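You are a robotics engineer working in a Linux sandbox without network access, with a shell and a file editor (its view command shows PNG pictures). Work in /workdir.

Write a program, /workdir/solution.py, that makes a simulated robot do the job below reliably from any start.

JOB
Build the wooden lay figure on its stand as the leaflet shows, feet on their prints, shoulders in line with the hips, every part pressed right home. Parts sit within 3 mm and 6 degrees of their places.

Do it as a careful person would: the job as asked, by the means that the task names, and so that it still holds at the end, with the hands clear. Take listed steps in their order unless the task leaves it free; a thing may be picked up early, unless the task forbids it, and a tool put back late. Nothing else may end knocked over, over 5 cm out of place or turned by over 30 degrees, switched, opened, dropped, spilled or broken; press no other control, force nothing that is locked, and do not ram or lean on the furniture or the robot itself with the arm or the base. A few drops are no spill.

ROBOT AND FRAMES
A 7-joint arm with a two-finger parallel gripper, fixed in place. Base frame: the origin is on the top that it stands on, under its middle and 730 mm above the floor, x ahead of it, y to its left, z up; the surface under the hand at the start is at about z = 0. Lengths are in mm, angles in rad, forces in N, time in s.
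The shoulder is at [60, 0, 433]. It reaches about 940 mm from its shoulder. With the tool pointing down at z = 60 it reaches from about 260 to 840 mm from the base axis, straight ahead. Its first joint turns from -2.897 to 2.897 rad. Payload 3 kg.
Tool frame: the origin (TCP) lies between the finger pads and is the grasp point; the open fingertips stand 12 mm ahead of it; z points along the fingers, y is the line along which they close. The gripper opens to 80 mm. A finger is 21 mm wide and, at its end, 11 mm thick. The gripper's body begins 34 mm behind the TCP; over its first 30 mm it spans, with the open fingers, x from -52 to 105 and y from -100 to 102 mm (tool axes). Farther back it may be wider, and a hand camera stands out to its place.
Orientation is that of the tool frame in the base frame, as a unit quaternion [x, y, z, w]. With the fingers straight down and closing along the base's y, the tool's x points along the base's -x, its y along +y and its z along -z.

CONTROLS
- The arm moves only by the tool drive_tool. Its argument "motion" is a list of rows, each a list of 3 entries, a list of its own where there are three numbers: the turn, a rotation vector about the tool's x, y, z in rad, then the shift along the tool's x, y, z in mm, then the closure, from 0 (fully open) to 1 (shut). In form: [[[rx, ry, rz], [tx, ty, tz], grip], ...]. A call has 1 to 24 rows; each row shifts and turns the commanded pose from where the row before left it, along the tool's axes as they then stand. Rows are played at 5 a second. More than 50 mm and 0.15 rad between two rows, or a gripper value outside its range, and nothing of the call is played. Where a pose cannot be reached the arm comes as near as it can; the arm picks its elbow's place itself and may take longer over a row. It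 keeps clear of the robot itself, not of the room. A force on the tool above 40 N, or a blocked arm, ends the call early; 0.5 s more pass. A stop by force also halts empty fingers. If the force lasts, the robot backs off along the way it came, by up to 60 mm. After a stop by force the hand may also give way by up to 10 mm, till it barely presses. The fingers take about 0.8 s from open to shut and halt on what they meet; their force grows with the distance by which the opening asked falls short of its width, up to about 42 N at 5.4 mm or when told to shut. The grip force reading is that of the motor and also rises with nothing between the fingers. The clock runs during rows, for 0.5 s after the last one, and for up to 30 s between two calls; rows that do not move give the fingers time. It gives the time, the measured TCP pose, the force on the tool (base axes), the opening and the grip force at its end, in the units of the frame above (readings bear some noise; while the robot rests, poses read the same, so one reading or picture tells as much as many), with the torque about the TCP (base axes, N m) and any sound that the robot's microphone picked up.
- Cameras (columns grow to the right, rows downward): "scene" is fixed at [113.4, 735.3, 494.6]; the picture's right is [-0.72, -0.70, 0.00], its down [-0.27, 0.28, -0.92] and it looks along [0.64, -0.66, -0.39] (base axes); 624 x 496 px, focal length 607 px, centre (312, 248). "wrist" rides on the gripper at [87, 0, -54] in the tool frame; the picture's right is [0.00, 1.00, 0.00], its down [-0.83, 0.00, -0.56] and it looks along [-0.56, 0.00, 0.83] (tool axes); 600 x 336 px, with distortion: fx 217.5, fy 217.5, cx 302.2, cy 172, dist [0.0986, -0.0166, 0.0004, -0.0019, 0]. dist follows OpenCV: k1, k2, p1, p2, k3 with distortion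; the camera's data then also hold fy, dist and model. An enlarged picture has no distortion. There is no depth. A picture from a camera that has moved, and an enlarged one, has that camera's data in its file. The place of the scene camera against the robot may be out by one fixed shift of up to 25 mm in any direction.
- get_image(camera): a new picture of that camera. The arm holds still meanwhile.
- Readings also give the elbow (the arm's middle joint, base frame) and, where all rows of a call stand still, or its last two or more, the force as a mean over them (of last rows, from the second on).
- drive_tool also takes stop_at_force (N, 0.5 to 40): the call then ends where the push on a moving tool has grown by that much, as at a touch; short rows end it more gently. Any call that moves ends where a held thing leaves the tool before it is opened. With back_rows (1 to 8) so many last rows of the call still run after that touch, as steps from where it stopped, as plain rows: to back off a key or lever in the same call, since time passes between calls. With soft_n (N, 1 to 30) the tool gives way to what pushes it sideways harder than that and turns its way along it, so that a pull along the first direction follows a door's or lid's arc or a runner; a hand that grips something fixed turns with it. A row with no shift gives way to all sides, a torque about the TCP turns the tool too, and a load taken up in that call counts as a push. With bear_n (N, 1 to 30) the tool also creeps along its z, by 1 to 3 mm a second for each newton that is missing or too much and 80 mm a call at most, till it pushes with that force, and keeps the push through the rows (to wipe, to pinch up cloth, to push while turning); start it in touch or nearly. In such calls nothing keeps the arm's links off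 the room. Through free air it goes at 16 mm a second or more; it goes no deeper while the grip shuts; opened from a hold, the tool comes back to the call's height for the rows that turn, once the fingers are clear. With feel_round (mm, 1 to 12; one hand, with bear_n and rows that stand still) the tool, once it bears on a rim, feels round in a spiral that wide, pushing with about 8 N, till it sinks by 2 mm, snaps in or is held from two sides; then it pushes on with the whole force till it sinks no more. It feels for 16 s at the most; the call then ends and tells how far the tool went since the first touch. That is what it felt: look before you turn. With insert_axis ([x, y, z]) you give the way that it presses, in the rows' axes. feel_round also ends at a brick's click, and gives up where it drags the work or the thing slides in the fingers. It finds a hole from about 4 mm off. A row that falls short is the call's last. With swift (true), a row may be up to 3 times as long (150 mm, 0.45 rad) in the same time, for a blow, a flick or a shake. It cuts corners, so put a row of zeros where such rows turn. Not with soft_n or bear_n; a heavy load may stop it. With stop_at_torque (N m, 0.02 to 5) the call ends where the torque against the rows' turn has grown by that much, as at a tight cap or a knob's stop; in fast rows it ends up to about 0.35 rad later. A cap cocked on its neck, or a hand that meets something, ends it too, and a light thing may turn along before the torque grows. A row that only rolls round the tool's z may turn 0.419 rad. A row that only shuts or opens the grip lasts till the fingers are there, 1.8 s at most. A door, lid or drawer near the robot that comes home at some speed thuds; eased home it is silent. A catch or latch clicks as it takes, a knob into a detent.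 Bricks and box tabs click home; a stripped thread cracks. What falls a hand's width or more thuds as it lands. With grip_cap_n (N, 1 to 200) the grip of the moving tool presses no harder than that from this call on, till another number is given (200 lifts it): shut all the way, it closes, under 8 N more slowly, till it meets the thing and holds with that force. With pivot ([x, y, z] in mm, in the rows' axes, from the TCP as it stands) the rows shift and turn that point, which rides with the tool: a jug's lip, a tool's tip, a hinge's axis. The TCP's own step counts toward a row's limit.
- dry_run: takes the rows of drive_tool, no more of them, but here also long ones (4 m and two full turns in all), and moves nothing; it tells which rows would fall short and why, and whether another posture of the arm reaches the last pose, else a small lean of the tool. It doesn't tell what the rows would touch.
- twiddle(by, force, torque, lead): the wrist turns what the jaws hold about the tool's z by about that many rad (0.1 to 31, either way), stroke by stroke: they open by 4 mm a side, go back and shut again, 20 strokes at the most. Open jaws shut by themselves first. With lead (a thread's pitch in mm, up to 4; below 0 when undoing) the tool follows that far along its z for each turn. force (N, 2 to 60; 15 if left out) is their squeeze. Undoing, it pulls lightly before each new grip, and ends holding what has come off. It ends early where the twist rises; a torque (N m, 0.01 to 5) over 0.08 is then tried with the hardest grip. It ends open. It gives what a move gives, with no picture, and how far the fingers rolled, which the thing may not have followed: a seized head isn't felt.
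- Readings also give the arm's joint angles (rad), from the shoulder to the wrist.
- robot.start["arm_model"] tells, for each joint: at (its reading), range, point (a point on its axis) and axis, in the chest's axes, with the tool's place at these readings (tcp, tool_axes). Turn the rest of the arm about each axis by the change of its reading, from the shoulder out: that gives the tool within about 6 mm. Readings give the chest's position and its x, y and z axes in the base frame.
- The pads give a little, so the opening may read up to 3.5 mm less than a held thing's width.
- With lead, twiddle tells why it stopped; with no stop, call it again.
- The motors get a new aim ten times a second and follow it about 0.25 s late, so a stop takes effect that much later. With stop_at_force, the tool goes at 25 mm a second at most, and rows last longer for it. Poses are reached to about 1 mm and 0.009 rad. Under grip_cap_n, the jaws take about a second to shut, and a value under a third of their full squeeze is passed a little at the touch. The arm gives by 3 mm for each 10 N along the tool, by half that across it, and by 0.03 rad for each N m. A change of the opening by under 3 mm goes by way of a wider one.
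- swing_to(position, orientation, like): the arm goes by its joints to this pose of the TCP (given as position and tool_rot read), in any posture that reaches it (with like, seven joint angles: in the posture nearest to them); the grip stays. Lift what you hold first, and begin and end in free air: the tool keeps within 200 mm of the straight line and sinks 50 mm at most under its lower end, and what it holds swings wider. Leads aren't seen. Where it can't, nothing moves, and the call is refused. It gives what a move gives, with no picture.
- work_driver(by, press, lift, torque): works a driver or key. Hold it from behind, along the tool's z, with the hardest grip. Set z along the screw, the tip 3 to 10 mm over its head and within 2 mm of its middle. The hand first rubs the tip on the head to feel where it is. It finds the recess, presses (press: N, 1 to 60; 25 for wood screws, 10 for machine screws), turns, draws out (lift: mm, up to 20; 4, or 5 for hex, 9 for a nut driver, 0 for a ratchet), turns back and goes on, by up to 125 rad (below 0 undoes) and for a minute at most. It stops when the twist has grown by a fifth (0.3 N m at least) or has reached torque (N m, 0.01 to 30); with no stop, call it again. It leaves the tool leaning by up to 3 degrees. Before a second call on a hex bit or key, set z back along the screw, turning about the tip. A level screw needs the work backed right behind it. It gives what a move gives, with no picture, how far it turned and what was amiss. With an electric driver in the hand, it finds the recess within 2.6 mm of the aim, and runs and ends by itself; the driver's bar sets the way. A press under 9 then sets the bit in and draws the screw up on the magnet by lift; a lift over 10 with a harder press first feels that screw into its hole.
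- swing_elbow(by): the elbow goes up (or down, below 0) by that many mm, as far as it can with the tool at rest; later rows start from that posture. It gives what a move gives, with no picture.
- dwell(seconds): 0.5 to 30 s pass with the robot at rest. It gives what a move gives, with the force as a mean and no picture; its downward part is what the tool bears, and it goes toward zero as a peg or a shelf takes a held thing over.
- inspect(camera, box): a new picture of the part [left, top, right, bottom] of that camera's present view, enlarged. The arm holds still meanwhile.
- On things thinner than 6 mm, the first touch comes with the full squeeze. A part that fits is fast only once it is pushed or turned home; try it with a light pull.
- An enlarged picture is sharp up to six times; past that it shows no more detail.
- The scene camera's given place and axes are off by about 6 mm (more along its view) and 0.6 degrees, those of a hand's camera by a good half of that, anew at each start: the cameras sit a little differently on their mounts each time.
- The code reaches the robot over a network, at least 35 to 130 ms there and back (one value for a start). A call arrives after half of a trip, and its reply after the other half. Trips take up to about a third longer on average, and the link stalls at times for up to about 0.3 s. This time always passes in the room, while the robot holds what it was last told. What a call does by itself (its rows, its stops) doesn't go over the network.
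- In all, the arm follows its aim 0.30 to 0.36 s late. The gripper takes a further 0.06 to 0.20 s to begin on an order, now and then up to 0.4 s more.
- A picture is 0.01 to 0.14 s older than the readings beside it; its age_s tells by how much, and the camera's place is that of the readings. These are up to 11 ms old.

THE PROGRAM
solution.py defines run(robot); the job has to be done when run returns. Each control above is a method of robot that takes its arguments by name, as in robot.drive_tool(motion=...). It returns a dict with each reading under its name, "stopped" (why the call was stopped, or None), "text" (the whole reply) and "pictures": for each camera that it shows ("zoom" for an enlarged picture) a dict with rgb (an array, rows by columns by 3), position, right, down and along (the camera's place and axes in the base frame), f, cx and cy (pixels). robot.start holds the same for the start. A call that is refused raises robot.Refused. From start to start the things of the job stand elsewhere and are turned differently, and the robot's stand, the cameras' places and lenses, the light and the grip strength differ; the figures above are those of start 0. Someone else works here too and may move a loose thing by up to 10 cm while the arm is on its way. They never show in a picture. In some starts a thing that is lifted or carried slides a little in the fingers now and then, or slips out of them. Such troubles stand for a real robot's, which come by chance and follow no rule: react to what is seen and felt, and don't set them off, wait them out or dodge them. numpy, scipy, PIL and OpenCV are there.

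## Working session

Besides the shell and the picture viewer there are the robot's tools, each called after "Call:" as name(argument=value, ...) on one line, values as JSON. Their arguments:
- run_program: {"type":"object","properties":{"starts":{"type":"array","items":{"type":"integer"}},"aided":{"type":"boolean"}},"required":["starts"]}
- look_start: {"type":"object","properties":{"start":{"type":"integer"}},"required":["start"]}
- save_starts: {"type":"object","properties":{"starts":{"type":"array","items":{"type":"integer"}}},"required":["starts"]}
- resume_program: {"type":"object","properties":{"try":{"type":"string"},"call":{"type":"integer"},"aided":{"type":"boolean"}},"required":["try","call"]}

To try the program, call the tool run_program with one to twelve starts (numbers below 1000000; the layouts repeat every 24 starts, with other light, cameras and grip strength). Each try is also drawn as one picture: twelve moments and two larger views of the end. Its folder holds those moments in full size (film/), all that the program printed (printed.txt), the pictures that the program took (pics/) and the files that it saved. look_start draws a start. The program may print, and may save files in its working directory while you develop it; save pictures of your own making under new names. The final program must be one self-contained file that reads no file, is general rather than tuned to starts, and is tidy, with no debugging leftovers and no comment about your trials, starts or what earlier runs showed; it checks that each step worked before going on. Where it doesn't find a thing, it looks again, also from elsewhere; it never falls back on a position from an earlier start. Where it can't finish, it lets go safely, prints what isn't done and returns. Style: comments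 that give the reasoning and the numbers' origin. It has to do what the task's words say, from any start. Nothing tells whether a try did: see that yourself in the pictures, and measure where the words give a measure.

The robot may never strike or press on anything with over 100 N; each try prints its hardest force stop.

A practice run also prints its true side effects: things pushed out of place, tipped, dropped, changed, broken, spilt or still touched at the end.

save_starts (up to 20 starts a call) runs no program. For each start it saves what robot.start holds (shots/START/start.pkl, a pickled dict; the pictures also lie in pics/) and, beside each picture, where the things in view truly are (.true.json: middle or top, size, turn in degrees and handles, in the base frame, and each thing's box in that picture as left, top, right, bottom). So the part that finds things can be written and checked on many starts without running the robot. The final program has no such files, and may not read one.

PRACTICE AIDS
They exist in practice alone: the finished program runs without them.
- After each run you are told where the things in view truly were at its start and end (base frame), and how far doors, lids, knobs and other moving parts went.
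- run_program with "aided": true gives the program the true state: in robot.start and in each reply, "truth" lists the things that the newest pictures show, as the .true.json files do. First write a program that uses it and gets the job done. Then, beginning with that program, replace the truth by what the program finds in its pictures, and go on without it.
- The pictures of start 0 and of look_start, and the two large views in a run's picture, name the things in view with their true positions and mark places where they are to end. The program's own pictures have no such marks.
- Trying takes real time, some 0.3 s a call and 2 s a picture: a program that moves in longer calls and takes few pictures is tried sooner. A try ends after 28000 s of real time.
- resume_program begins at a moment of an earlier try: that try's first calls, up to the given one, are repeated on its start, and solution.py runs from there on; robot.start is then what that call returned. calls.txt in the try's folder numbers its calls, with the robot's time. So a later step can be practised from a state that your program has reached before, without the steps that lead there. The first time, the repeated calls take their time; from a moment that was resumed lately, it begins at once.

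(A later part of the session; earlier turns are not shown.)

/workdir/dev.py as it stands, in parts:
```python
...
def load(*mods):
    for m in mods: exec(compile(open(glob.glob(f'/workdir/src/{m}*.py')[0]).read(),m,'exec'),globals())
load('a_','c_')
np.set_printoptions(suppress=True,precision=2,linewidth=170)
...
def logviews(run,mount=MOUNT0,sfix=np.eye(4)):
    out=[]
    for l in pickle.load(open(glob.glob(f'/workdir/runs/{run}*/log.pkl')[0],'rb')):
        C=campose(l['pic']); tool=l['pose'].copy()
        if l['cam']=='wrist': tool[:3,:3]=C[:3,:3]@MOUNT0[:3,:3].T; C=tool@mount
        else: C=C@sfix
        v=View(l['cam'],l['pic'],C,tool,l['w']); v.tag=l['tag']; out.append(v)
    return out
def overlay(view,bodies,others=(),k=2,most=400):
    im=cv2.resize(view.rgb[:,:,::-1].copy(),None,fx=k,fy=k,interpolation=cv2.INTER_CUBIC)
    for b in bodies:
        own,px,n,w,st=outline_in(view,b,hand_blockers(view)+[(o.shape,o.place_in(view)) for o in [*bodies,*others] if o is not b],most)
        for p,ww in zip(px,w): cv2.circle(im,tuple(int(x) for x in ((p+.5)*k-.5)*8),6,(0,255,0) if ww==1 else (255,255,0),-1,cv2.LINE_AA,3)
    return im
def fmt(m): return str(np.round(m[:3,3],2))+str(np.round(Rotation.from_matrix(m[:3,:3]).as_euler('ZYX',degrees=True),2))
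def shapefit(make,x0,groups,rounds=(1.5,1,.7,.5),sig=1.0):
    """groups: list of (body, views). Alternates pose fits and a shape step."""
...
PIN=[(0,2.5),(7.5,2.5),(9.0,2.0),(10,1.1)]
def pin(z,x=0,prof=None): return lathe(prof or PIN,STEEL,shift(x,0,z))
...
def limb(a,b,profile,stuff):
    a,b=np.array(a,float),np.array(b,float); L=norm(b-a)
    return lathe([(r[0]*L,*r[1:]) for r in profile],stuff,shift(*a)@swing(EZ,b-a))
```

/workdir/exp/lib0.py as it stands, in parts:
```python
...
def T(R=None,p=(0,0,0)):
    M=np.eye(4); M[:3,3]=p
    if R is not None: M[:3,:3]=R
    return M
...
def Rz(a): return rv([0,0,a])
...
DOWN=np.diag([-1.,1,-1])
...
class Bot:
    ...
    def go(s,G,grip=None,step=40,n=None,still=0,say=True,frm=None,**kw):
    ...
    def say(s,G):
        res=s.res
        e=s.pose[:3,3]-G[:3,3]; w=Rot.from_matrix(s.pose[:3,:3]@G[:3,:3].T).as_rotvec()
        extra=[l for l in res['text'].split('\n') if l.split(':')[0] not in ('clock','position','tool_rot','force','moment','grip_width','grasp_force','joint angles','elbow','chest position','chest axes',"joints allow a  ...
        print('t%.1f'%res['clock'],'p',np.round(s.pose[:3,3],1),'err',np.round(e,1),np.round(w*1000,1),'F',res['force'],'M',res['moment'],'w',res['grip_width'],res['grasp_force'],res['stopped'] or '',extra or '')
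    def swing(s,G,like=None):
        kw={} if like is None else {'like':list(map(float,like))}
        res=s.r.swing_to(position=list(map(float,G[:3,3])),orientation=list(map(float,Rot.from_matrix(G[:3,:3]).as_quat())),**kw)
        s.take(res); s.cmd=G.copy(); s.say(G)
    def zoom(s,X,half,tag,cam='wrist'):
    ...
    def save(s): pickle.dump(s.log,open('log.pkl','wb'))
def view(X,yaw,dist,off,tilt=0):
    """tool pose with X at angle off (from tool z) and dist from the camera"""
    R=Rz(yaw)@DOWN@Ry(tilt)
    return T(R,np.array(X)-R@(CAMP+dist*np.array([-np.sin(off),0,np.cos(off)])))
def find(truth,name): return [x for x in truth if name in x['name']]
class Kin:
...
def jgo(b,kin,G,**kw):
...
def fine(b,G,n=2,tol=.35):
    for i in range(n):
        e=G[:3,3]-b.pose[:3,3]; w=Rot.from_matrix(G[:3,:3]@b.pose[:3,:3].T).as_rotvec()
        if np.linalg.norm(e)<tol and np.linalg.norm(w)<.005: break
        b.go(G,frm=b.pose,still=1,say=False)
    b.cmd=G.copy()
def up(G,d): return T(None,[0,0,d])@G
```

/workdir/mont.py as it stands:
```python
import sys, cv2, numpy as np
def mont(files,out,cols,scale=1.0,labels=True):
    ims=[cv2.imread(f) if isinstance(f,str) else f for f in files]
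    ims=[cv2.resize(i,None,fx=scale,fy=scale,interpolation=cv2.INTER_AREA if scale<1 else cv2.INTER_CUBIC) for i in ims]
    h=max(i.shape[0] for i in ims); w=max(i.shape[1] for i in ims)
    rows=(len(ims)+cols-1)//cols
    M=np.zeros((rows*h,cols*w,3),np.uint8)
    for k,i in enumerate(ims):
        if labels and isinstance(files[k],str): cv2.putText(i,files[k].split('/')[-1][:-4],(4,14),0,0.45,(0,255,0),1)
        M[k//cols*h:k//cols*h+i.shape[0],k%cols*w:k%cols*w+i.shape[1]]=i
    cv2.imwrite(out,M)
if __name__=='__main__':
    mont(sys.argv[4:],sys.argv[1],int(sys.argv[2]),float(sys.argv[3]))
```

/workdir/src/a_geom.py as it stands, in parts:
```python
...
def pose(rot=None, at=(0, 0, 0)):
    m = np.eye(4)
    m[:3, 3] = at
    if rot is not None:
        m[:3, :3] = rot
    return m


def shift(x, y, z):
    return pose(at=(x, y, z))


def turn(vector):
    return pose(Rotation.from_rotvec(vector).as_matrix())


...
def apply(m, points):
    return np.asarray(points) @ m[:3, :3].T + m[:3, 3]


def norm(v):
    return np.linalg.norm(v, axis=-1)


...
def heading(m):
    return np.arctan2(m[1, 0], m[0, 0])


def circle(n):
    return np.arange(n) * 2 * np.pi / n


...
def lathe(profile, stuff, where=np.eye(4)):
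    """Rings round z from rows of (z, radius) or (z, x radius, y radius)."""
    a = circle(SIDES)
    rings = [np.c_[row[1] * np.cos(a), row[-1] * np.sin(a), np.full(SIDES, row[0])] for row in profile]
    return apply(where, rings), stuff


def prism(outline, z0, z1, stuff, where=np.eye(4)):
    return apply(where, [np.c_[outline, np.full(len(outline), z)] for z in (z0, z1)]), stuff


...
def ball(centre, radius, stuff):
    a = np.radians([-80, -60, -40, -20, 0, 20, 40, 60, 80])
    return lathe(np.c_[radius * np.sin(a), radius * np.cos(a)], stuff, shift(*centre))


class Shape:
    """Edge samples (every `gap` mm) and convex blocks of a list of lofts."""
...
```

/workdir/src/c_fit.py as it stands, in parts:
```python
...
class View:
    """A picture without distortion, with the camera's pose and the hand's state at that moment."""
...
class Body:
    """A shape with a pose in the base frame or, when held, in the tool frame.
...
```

View /workdir/v/a.jpg

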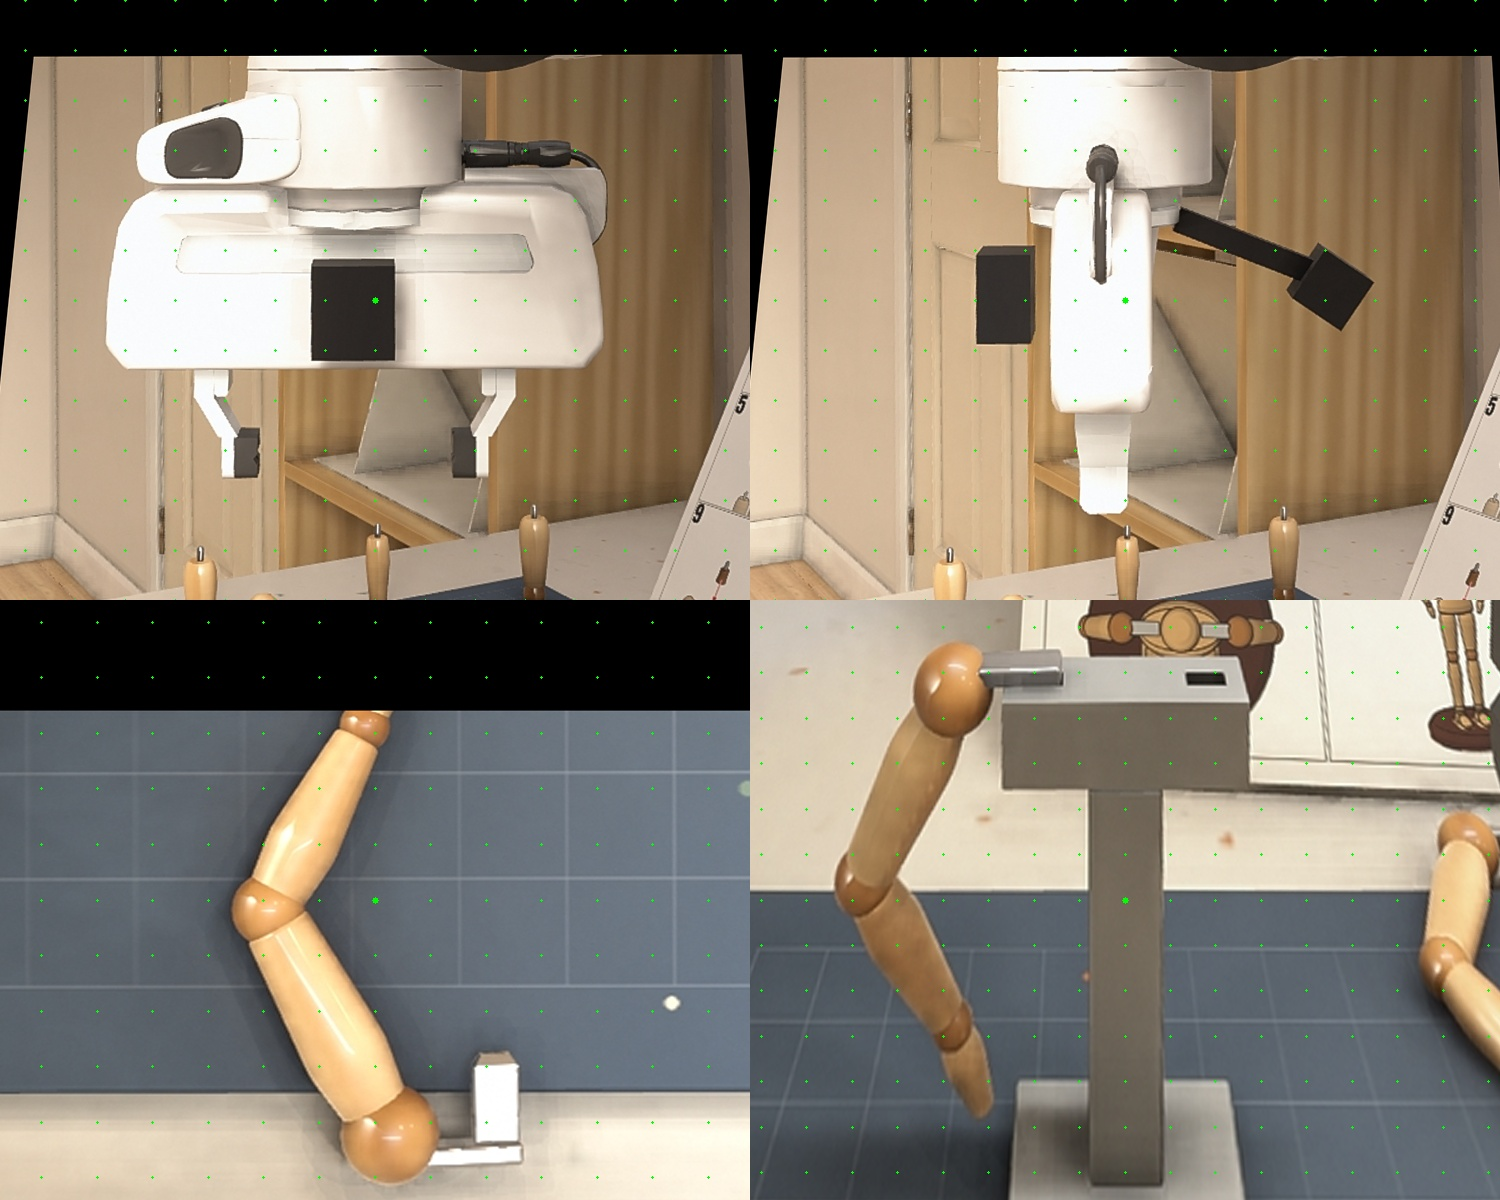

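```bash
cd /workdir; cat > t_arm.py <<'EOF'
from dev import *
PIN[:]=[(0,2.47),(7.5,2.47),(9,2.03),(10,1.2)]
V=logviews('009',np.load('mount10.npy')); V9=logviews('007',np.load('mount9.npy')); V19=logviews('008',sfix=shift(20,-4.6,0))
def rect(a,b): return np.array([(-a,-b),(a,-b),(a,b),(-a,b)])
def arm(x):
    S,E,W,H=[(x[i],0,x[i+1]) for i in (0,2,4,6)]
    return [ball(S,x[8],DARK),ball(E,x[9],DARK),ball(W,x[10],DARK),
      limb(S,E,list(zip([.1,.35,.6,.92],x[11:15])),LIGHT),limb(E,W,list(zip([.08,.35,.6,.94],x[15:19])),LIGHT),
      limb(W,H,list(zip([.15,.45,1],x[19:22],x[22:25])),LIGHT),
      box((x[25],-x[26],0),(12,x[26],x[27])),
      (np.array([np.c_[rect(x[31],x[32]),[x[30]]*4],np.c_[rect(x[28],x[29]),[x[30]+2.4]*4],np.c_[rect(x[28],x[29]),[0]*4]]),STEEL)]
x0=[19.2,-1.4,40.7,-42,22.2,-76,12.4,-95, 8.7,6.2,4.5, 6.2,7.8,7,5.5, 5,6.5,5.8,4, 3.5,4,2.3,3.5,4.5,2.8, -4.6,3.5,3.5, 4,2,-16.4,2.8,1.2]
sh=Shape(arm(x0))
P=shift(494+22,-24-44,15)@turn([np.pi/2,0,0])@turn([0,0,np.pi])
G=[]
for P,vs in [(P,[v for v in V if v.tag=='lying']),(shift(390-17.5,15,118)@turn([0,0,np.pi]),[v for v in V if v.tag=='rack' and v.name=='wrist'])]:
    b=Body(sh,P); fit([b],vs,[5,3,2,1]); b.expected=b.pose.copy(); G.append((b,vs)); print(fmt(b.pose),b.support)
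for v in [v for v in V19 if v.tag=='arm show'][:4]:
    b=Body(sh,v.tool@shift(18.5,0,-6)@turn([0,np.pi,0]),doubt=(8,8,8,.05,.05,.1)); fit([b],[v],[4,2,1]); b.expected=b.pose.copy(); G.append((b,[v]))
x=shapefit(arm,x0,G,(1.5,1,.7,.5))
print([fmt(b.pose) for b,_ in G[:2]])
ims=[overlay(G[0][1][i],[G[0][0]]) for i in (0,2)]+[overlay(G[1][1][1],[G[1][0]]),overlay(G[5][1][0],[G[5][0]])[:664]]
def chest(x):
    Z=[0,1.5,10,23,32,42,44]; r=[14.99, 16.23, 19.0, 24.05, 26.68, 27.39, 25.81, 10.91, 12.84, 14.37, 16.91, 16.62, 13.72, 12.03]
    return [lathe(list(zip(Z,r[:7],r[7:])),LIGHT),pin(44)]+[prism(rect(x[0],x[1]),44,44.05,MARK,shift(s*x[2],0,0)) for s in (-1,1)]
b=Body(Shape(chest([4.4,2.5,17.5])),shift(634.06,148.81,7.52)@turn([0,0,np.radians(-121.42)]))
shapefit(chest,[4.4,2.5,17.5],[(b,[v for v in V9 if 'chest' in v.tag])],(1.2,.8,.5))
def rack(x): return [box((-x[0],-x[1],x[2]),(x[0],x[1],x[3])),box((-x[4],-x[5],x[8]),(x[4],x[5],x[2])),box((-x[6],-x[7],0),(x[6],x[7],x[8])),prism(rect(4.4,2.5),x[3],x[3]+.05,MARK,shift(x[9],0,0))]
x0=[27,8,92,110,8,7,20,16,4,17.5]
b=Body(Shape(rack(x0)),shift(390,15,8),doubt=(.3,.3,.01,1e-3,1e-3,1e-3)); vs=[v for v in V if v.tag=='rack' and v.name=='wrist']
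shapefit(rack,x0,[(b,vs)],(4,3,2,1,.7),3); print(fmt(b.pose))
ims+=[overlay(vs[i],[b]) for i in (0,2)]
mont([i[:,200:1000] for i in ims],'v/a.jpg',3,.62)
EOF
python3 t_arm.py
```

```text
[516.23 -67.06  12.23][-178.94   -6.25  -88.66] 0.6166343346054295
[371.28  14.77 117.07][179.26   2.48   0.32] 0.4523702629846777
rms 0.197 support [0.74 0.52 0.64 0.5  0.58 0.46] x [19.37, -2.05, 40.76, -42.91, 22.86, -75.63, 14.6, -95.24, 8.78, 6.57, 4.61, 5.83, 7.69, 6.98, 5.96, 5.32, 6.49, 5.64, 4.19, 3.97, 3.49, 2.95, 3.85, 4.54, 2.48, -4.59, 3.35, 3.71, 3.81, 2.05, -15.76, 2.83, 0.1]
['[516.29 -67.41  12.07][-179.28   -7.82  -87.98]', '[371.56  14.81 117.02][-179.5     2.12    0.14]']
rms 0.229 support [0.74] x [4.15, 2.26, 17.82]
rms 0.308 support [0.72] x [26.22, 7.95, 90.31, 109.01, 7.88, 7.3, 24.72, 14.74, 5.22, 17.82]
[389.76  15.05   8.  ][ 0.02 -0.03 -0.03]
```

View /workdir/v/a.jpg

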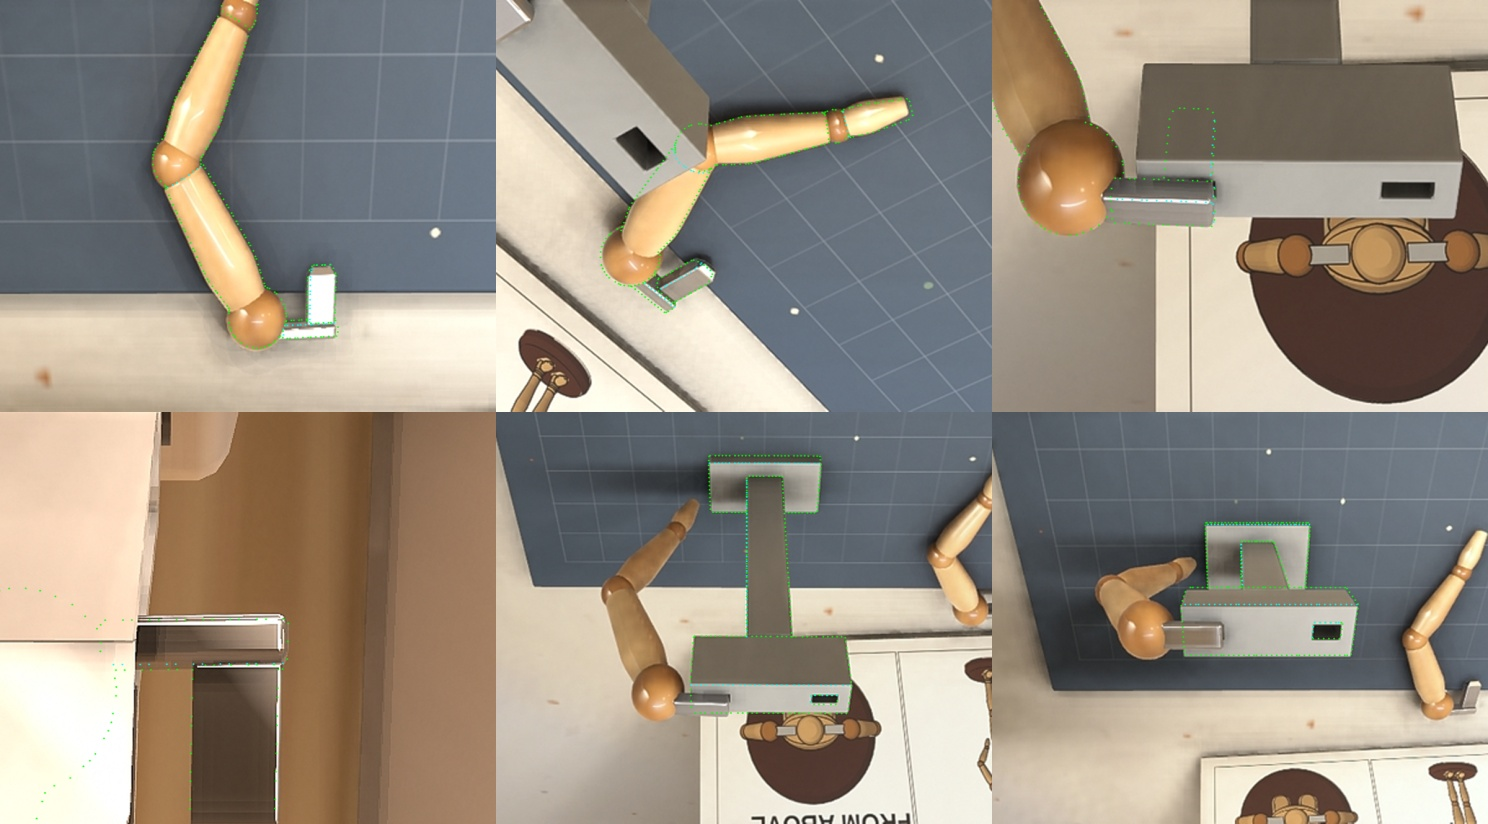

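```bash
cd /workdir; cat > src/b_shapes.py <<'EOF'


# ---------------------------------------------------------------------------
# The kit. Sizes were measured in enlarged pictures of the parts. Each part's
# origin is the mouth of its bore (an arm's: the root of its peg), z is up as
# it sits in the figure, y is the figure's front.
# ---------------------------------------------------------------------------
PIN_LENGTH = 10.0
PEG_LENGTH = 15.8
LEG_X = 14.4       # the stand's pins and the pelvis' bores, to either side of the middle
SHOULDER_X = 17.9  # the slots in the chest and in the rack, likewise
MAT_TOP = 8.0
STAND_HEIGHT = 20.0


def pin(z, x=0.0):
    return lathe([(0, 2.47), (7.5, 2.47), (9, 2.03), (PIN_LENGTH, 1.2)], STEEL, shift(x, 0, z))


def oblong(a, b):
    return np.array([(-a, -b), (a, -b), (a, b), (-a, b)])


def bore(x=0.0):
    return lathe([(-0.05, 2.8), (0, 2.8)], MARK, shift(x, 0, 0))


def slots(z):
    return [prism(oblong(4.2, 2.3), z, z + 0.05, MARK, shift(s * SHOULDER_X, 0, 0)) for s in (-1, 1)]


def limb(a, b, profile):
    """A turned piece from a to b; the profile's heights are shares of that length."""
    span = np.subtract(b, a)
    return lathe([(row[0] * norm(span), *row[1:]) for row in profile], LIGHT, shift(*a) @ swing(EZ, span))


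def toe(sections):
    """The front of a foot, from rows of (y, half width, underside, top)."""
    a = circle(SIDES)
    return np.array([np.c_[w * np.sin(a), np.full(SIDES, y), (high + low + (high - low) * np.cos(a)) / 2]
                     for y, w, low, high in sections]), LIGHT


def footprint(x):
    a = np.linspace(0, np.pi, 11)
    end = 9.62 * np.c_[np.cos(a), np.sin(a)]
    return prism(np.r_[end + [x, 18.92], [x, -2.58] - end], 0, 0.05, MARK)


SHOULDER, ELBOW, WRIST, FINGERS = np.array([(19.4, 0, -2.0), (40.8, 0, -42.9), (22.9, 0, -75.6), (14.7, 0, -95.0)])
SHAPES = {name: Shape(lofts) for name, lofts in {
    "foot": [lathe([(0, 8.05), (10.8, 8.05), (13, 6.45)], LIGHT),
             lathe([(13, 5.4), (16.4, 7.55), (20, 6.35)], LIGHT), pin(20), bore(),
             toe([(6, 6, 0.3, 11), (12, 7.95, 0.2, 10.1), (18, 8.15, 0.2, 8.3), (23, 7.5, 0.2, 6.6),
                  (27, 5, 0.5, 4.3), (28, 2.7, 0.8, 3.1)])],
    "shin": [lathe([(0, 6.5), (12, 6.8), (24, 7.9), (36, 9.05), (44, 8.85), (52, 8.1), (56, 7)], LIGHT),
             pin(56), bore()],
    "thigh": [lathe([(0, 6), (2.5, 7.35), (6, 8.1), (9.5, 7.8), (12, 6.75)], DARK), pin(64), bore(),
              lathe([(12, 7.45), (24, 9.2), (36, 10.3), (48, 11.4), (56, 11.15), (61, 9.8), (64, 7.8)], LIGHT)],
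    "pelvis": [lathe([(0, 24.6, 13.4), (1.5, 26, 15.2), (10, 26.1, 16.4), (19, 22.5, 15), (26.5, 18.5, 13.2),
                      (28, 16.5, 12.3)], LIGHT), pin(28), bore(-LEG_X), bore(LEG_X)],
    "waist": [lathe([(0, 9.45), (4, 12.1), (8.5, 12.9), (13, 12.15), (17, 9.5)], DARK), pin(17), bore()],
    "chest": [lathe([(0, 15, 11), (1.5, 16.2, 12.8), (10, 19, 14.4), (23, 24, 16.9), (32, 26.7, 16.6),
                     (42, 27.4, 13.7), (44, 25.8, 12)], LIGHT), pin(44), bore(), *slots(44)],
    "neck": [lathe([(0, 7.4), (3, 7.25), (8, 6.6), (13, 6.7), (16, 6.5)], DARK), pin(16), bore()],
    "head": [lathe([(0, 5.85), (3, 8.2), (8, 10.2), (14, 11.85), (20, 12.65), (25, 11.85), (29, 10), (32, 6.85),
                    (34, 2)], LIGHT), bore()],
    "arm": [ball(SHOULDER, 8.8, DARK), ball(ELBOW, 6.55, DARK), ball(WRIST, 4.6, DARK),
            limb(SHOULDER, ELBOW, [(0.1, 5.85), (0.35, 7.7), (0.6, 7), (0.92, 5.9)]),
            limb(ELBOW, WRIST, [(0.08, 5.3), (0.35, 6.5), (0.6, 5.65), (0.94, 4.2)]),
            limb(WRIST, FINGERS, [(0.15, 3.6, 3.6), (0.45, 3.7, 4.5), (1, 2.5, 2.5)]),
            box((-4.6, -3.35, 0), (12, 3.35, 3.7)),
            (np.array([np.c_[oblong(a, b), [z] * 4] for z, a, b in
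                       ((-PEG_LENGTH, 2.8, 1.0), (-13.4, 3.85, 2), (0, 3.85, 2))]), STEEL)],
}.items()}
HEIGHT = {"foot": 20, "shin": 56, "thigh": 64, "pelvis": 28, "waist": 17, "chest": 44, "neck": 16, "head": 34}

# The stand's origin is the middle of its top; the rack's and the mat's lie on the mat.
STAND_MARKS = [footprint(-LEG_X), footprint(LEG_X), pin(0, -LEG_X), pin(0, LEG_X)]
PRINTS = Shape(STAND_MARKS)
DISC = Shape([lathe([(-STAND_HEIGHT, 60), (-6, 60), (0, 54)], DARK)], gap=2.5)
RACK = Shape([box((-26.2, -8, 90.3), (26.2, 8, 109.3)), box((-8, -7.5, 5), (8, 7.5, 90.3)),
              box((-25, -15, 0), (25, 15, 5)), *slots(109.3)], gap=1.5)

# ---------------------------------------------------------------------------
# The hand, in the tool frame, measured in the scene camera's pictures.
# ---------------------------------------------------------------------------
FINGERTIP = 12.0
GROOVE = 2.5  # where the two V grooves of a pad cross, along z
# One finger, for y > 0 and with its pad's face at y = 0: the pad with its cut corners, the slant, the root.
FINGER_LOFTS = [(np.array([np.c_[oblong(a, b) + [0, y], [z] * 4] for z, a, b, y in rows]), STEEL) for rows in (
    ((-7.5, 9.8, 7.8, 7.2), (9.5, 9.8, 7.8, 7.2), (12.5, 7, 7.8, 7.2)),
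    ((-36, 11, 8, 18), (-20, 11, 6, 20), (-7.5, 10, 4.5, 11)))]
FINGER = Shape(FINGER_LOFTS, gap=2)
HALF_TURN = turn([0, 0, np.pi])


def fingers_at(tool, opening):
    return [(FINGER, tool @ side @ shift(0, opening / 2, 0)) for side in (np.eye(4), HALF_TURN)]


def hand_blockers(view):
    return fingers_at(view.tool, view.opening) + ([] if view.name == "wrist" else [(PALM, view.tool)])


PALM = Shape([box((-21, -101, -105), (21, 103, -33)), box((-53, -18, -87), (-26, 18, -45)),
              box((72, -15, -88), (110, 15, -48)), lathe([(-270, 62), (-105, 50)], STEEL)], gap=10)
EOF
sed -i "s/^load('a_','c_')/load('a_','b_','c_')/; /^def hand_blockers/d; /^PIN=/d; /^def pin(/d; /^def limb/,/swing(EZ,b-a))/d" dev.py
cat > exp/e5.py <<'EOF'
MOUNT0=pose(Rotation.from_euler('ZYX',[90,0,-34.2],degrees=True).as_matrix(),[87,0,-54])
def fmt(m): return str(np.round(m[:3,3],2))+str(np.round(Rotation.from_matrix(m[:3,:3]).as_euler('ZYX',degrees=True),1))
def run(robot):
    b=Bot(robot); tr=b.truth; kin=Kin(robot.start); mount=[MOUNT0]
    st=find(tr,'stand')[0]; S=np.array(st['centre'])+[0,0,5]; ya=np.radians(st['yaw']-180); ya=(ya+np.pi)%(2*np.pi)-np.pi
    def snap(X,half,tag):
        p=b.zoom(X,half,tag)['pictures']['zoom']; U,_,V=np.linalg.svd(np.c_[p['right'],p['down'],p['along']])
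        tool=b.pose.copy(); tool[:3,:3]=U@V@MOUNT0[:3,:3].T
        return View('wrist',p,tool@mount[0],tool,b.res['grip_width'])
    def shot(X,half,tag,yaw,dist,off,tilt,zmin):
        G=view(X,yaw,dist,off,tilt)
        while G[2,3]<zmin: dist+=5; G=view(X,yaw,dist,off,tilt)
        if jgo(b,kin,G):
            b.go(G,say=False); return snap(X,half,tag)
    def lift(z):
        if b.cmd[2,3]<z: b.go(up(b.cmd,z-b.cmd[2,3]),say=False)
    try:
        V=[shot(S,45,'stand',ya+yaw,dist,off,tilt,160) for yaw,tilt,dist,off in [(0,0,200,.6),(-1.2,.4,180,.5),(0,-.4,200,.6),(1.2,0,200,.6),(3.14,0,200,.6),(3.14,.5,200,.6)]]
        sb=Body(PRINTS,shift(*S)@turn([0,0,ya])); fx=fit([sb],[v for v in V if v],[5,3,1.5,.8,.5],cameras={'wrist':[3,3,3,.01,.01,.01]}); mount[0]=MOUNT0@fx['wrist']
        print('stand',sb.support,fmt(sb.pose),fmt(mount[0])); np.save('mount.npy',mount[0])
        SP=shift(*sb.pose[:3,3])@turn([0,0,heading(sb.pose)])
        used=[]; top=40
        for name,dx,z in [('foot',14.4,0),('foot',-14.4,0),('shin',14.4,20),('shin',-14.4,20),('thigh',14.4,76),('thigh',-14.4,76),('pelvis',0,140),('waist',0,168),('chest',0,185),('neck',0,229)]:
            x=[x for x in find(tr,name) if x not in used][0]; used.append(x); H=HEIGHT[name]
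            P=shift(*x['centre'][:2],x['foot_top_z'][0])@turn([0,0,np.radians(x['yaw']+180)])
            if name=='foot': P=P@shift(0,-9.5,0)
            print('==',name); b.grip=.6; safe=max(170,top+H+50)
            X=P[:3,3]+[0,0,H/2+5]; az=np.arctan2(X[1],X[0])
            V=[shot(X,H/2+14,name,az+a,150,.85,0,safe) for a in (.5,-.5)]
            ob=Body(SHAPES[name],P,doubt=(2,2,1,.005,.005,.1)); fit([ob],[v for v in V if v],[3,1.5,.7]); print(fmt(ob.pose),ob.support)
            goal=SP@shift(dx,0,z); rel=0
            if name in('foot','pelvis','chest'):
                rel=(heading(ob.pose)-heading(goal)+np.pi)%(2*np.pi)-np.pi
                if name!='foot': rel=(rel+np.pi/2)%np.pi-np.pi/2
            # tool yaw at goal: ya+k
            k=min([0,np.pi/2,-np.pi/2,np.pi],key=lambda k:abs(k)*.7+abs(((ya+k+rel-az)+np.pi)%(2*np.pi)-np.pi))
            G=T(Rz(ya+k+rel)@DOWN,ob.pose[:3,3]+[0,0,H+12.7])
            jgo(b,kin,up(G,safe-G[2,3])); b.go(up(G,14),say=False,still=1); fine(b,up(G,14)); b.go(G,say=False,still=1); fine(b,G)
            b.go(G,grip=1,still=2); lift(safe)
            grasp=inv(G)@shift(*ob.pose[:3,3])@turn([0,0,heading(goal)+rel])
            Gp=goal@inv(grasp); jgo(b,kin,up(Gp,max(safe-Gp[2,3],40))); b.go(up(Gp,25),say=False,still=1)
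            v=snap(apply(b.pose@grasp,[0,0,H/2-10]),H/2+22,name+' hover')
            hb=Body(SHAPES[name],grasp,doubt=(.2,.2,1,.02,.02,.1),held=True,about=shift(0,0,H+5)); fit([hb],[v],[2,1,.5]); print('in hand',fmt(inv(grasp)@hb.pose),hb.support)
            if name not in('foot','pelvis','chest'): hb.pose=hb.pose@turn([0,0,-heading(inv(grasp)@hb.pose)])
            Gp=goal@inv(hb.pose)
            b.go(up(Gp,12),say=False,still=1,frm=b.pose); fine(b,up(Gp,12),3); b.say(Gp)
            for d in ((8,5,2,0,-1.5,-3,-5,-7) if z<30 or name=='pelvis' else (5,0,-3,-6)):
                b.go(up(Gp,d),say=False,still=2); b.say(Gp)
                if b.res['force'][2]>25: break
            b.go(up(b.pose,1.5),frm=b.pose,say=False,still=2) ; b.say(Gp)
            b.go(b.cmd,grip=.85,say=False); b.go(up(Gp,30),say=False,still=1); b.go(b.cmd,grip=0,say=False)
            v=snap(goal[:3,3]+[0,0,H/2],H/2+18,name+' done'); ob=Body(SHAPES[name],goal,doubt=(.3,.3,3,.02,.02,.1)); fit([ob],[v],[3,1.5,.7]); print('done',fmt(inv(goal)@ob.pose),ob.support)
            top=goal[2,3]+H+10; lift(max(170,top+50))
    finally: b.save(); print("\n"*2500)
EOF
cat src/a_*.py src/b_*.py src/c_*.py exp/lib0.py exp/e5.py > solution.py; python3 -c "
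import time;t=time.time();exec(open('solution.py').read());print(time.time()-t)"
```

```text
0.8264806270599365
```

Call:
run_program(starts=[21], aided=true)

```text
start 21: the program ran to its end; ended at 469 s after 339 calls; force stops 5, the hardest at 56 N; side effects: none; picture: runs/010_start21/film.png
truly, at the start (base frame, mm): wooden pelvis middle [531.0, -432.0, 27.0], turned 140.0 degrees; wooden arm middle [260.0, -238.0, 73.0], turned 135.0 degrees; wooden arm middle [313.0, -292.0, 73.0], turned -45.0 degrees; wooden foot middle [520.0, -246.0, 23.0], turned 59.0 degrees; wooden shin middle [603.0, -362.0, 41.0], turned -154.0 degrees; wooden thigh middle [605.0, -305.0, 45.0], turned 146.0 degrees; wooden foot middle [584.0, -603.0, 23.0], turned 171.0 degrees; wooden shin middle [355.0, -414.0, 41.0], turned 66.0 degrees; wooden thigh middle [317.0, -362.0, 45.0], turned -65.0 degrees; waist ball middle [407.0, -266.0, 22.0], turned -49.0 degrees; wooden chest middle [658.0, -441.0, 35.0], turned 104.0 degrees; neck piece middle [328.0, -254.0, 21.0], turned -79.0 degrees; egg-shaped head middle [591.0, -249.0, 25.0], turned -126.0 degrees; figure stand middle [481.0, -339.0, 23.0], turned 135.0 degrees; lay figure work mat middle [488.0, -332.0, 59.0], turned 135.0 degrees; lay figure leaflet middle [214.0, -509.0, 133.0], turned 141.0 degrees
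truly, at the end (base frame, mm): wooden pelvis middle [467.0, -328.0, 187.0], turned 132.0 degrees; wooden arm middle [247.0, -225.0, 73.0], turned 134.0 degrees; wooden arm middle [300.0, -279.0, 73.0], turned -46.0 degrees; wooden foot middle [485.0, -333.0, 43.0], turned 134.0 degrees; wooden shin middle [478.0, -340.0, 81.0], turned -154.0 degrees; wooden thigh middle [478.0, -339.0, 141.0], turned 145.0 degrees; wooden foot middle [568.0, -595.0, 23.0], turned 170.0 degrees; wooden shin middle [458.0, -319.0, 61.0], turned 68.0 degrees; wooden thigh middle [458.0, -319.0, 122.0], turned -64.0 degrees; waist ball middle [622.0, -415.0, 23.0], turned -1.0 degrees; wooden chest middle [655.0, -428.0, 35.0], turned 103.0 degrees; neck piece middle [316.0, -243.0, 21.0], turned -80.0 degrees; egg-shaped head middle [579.0, -240.0, 25.0], turned -127.0 degrees; figure stand middle [468.0, -329.0, 23.0], turned 134.0 degrees; lay figure work mat middle [474.0, -322.0, 59.0], turned 134.0 degrees; lay figure leaflet middle [214.0, -509.0, 133.0], turned 141.0 degrees
```

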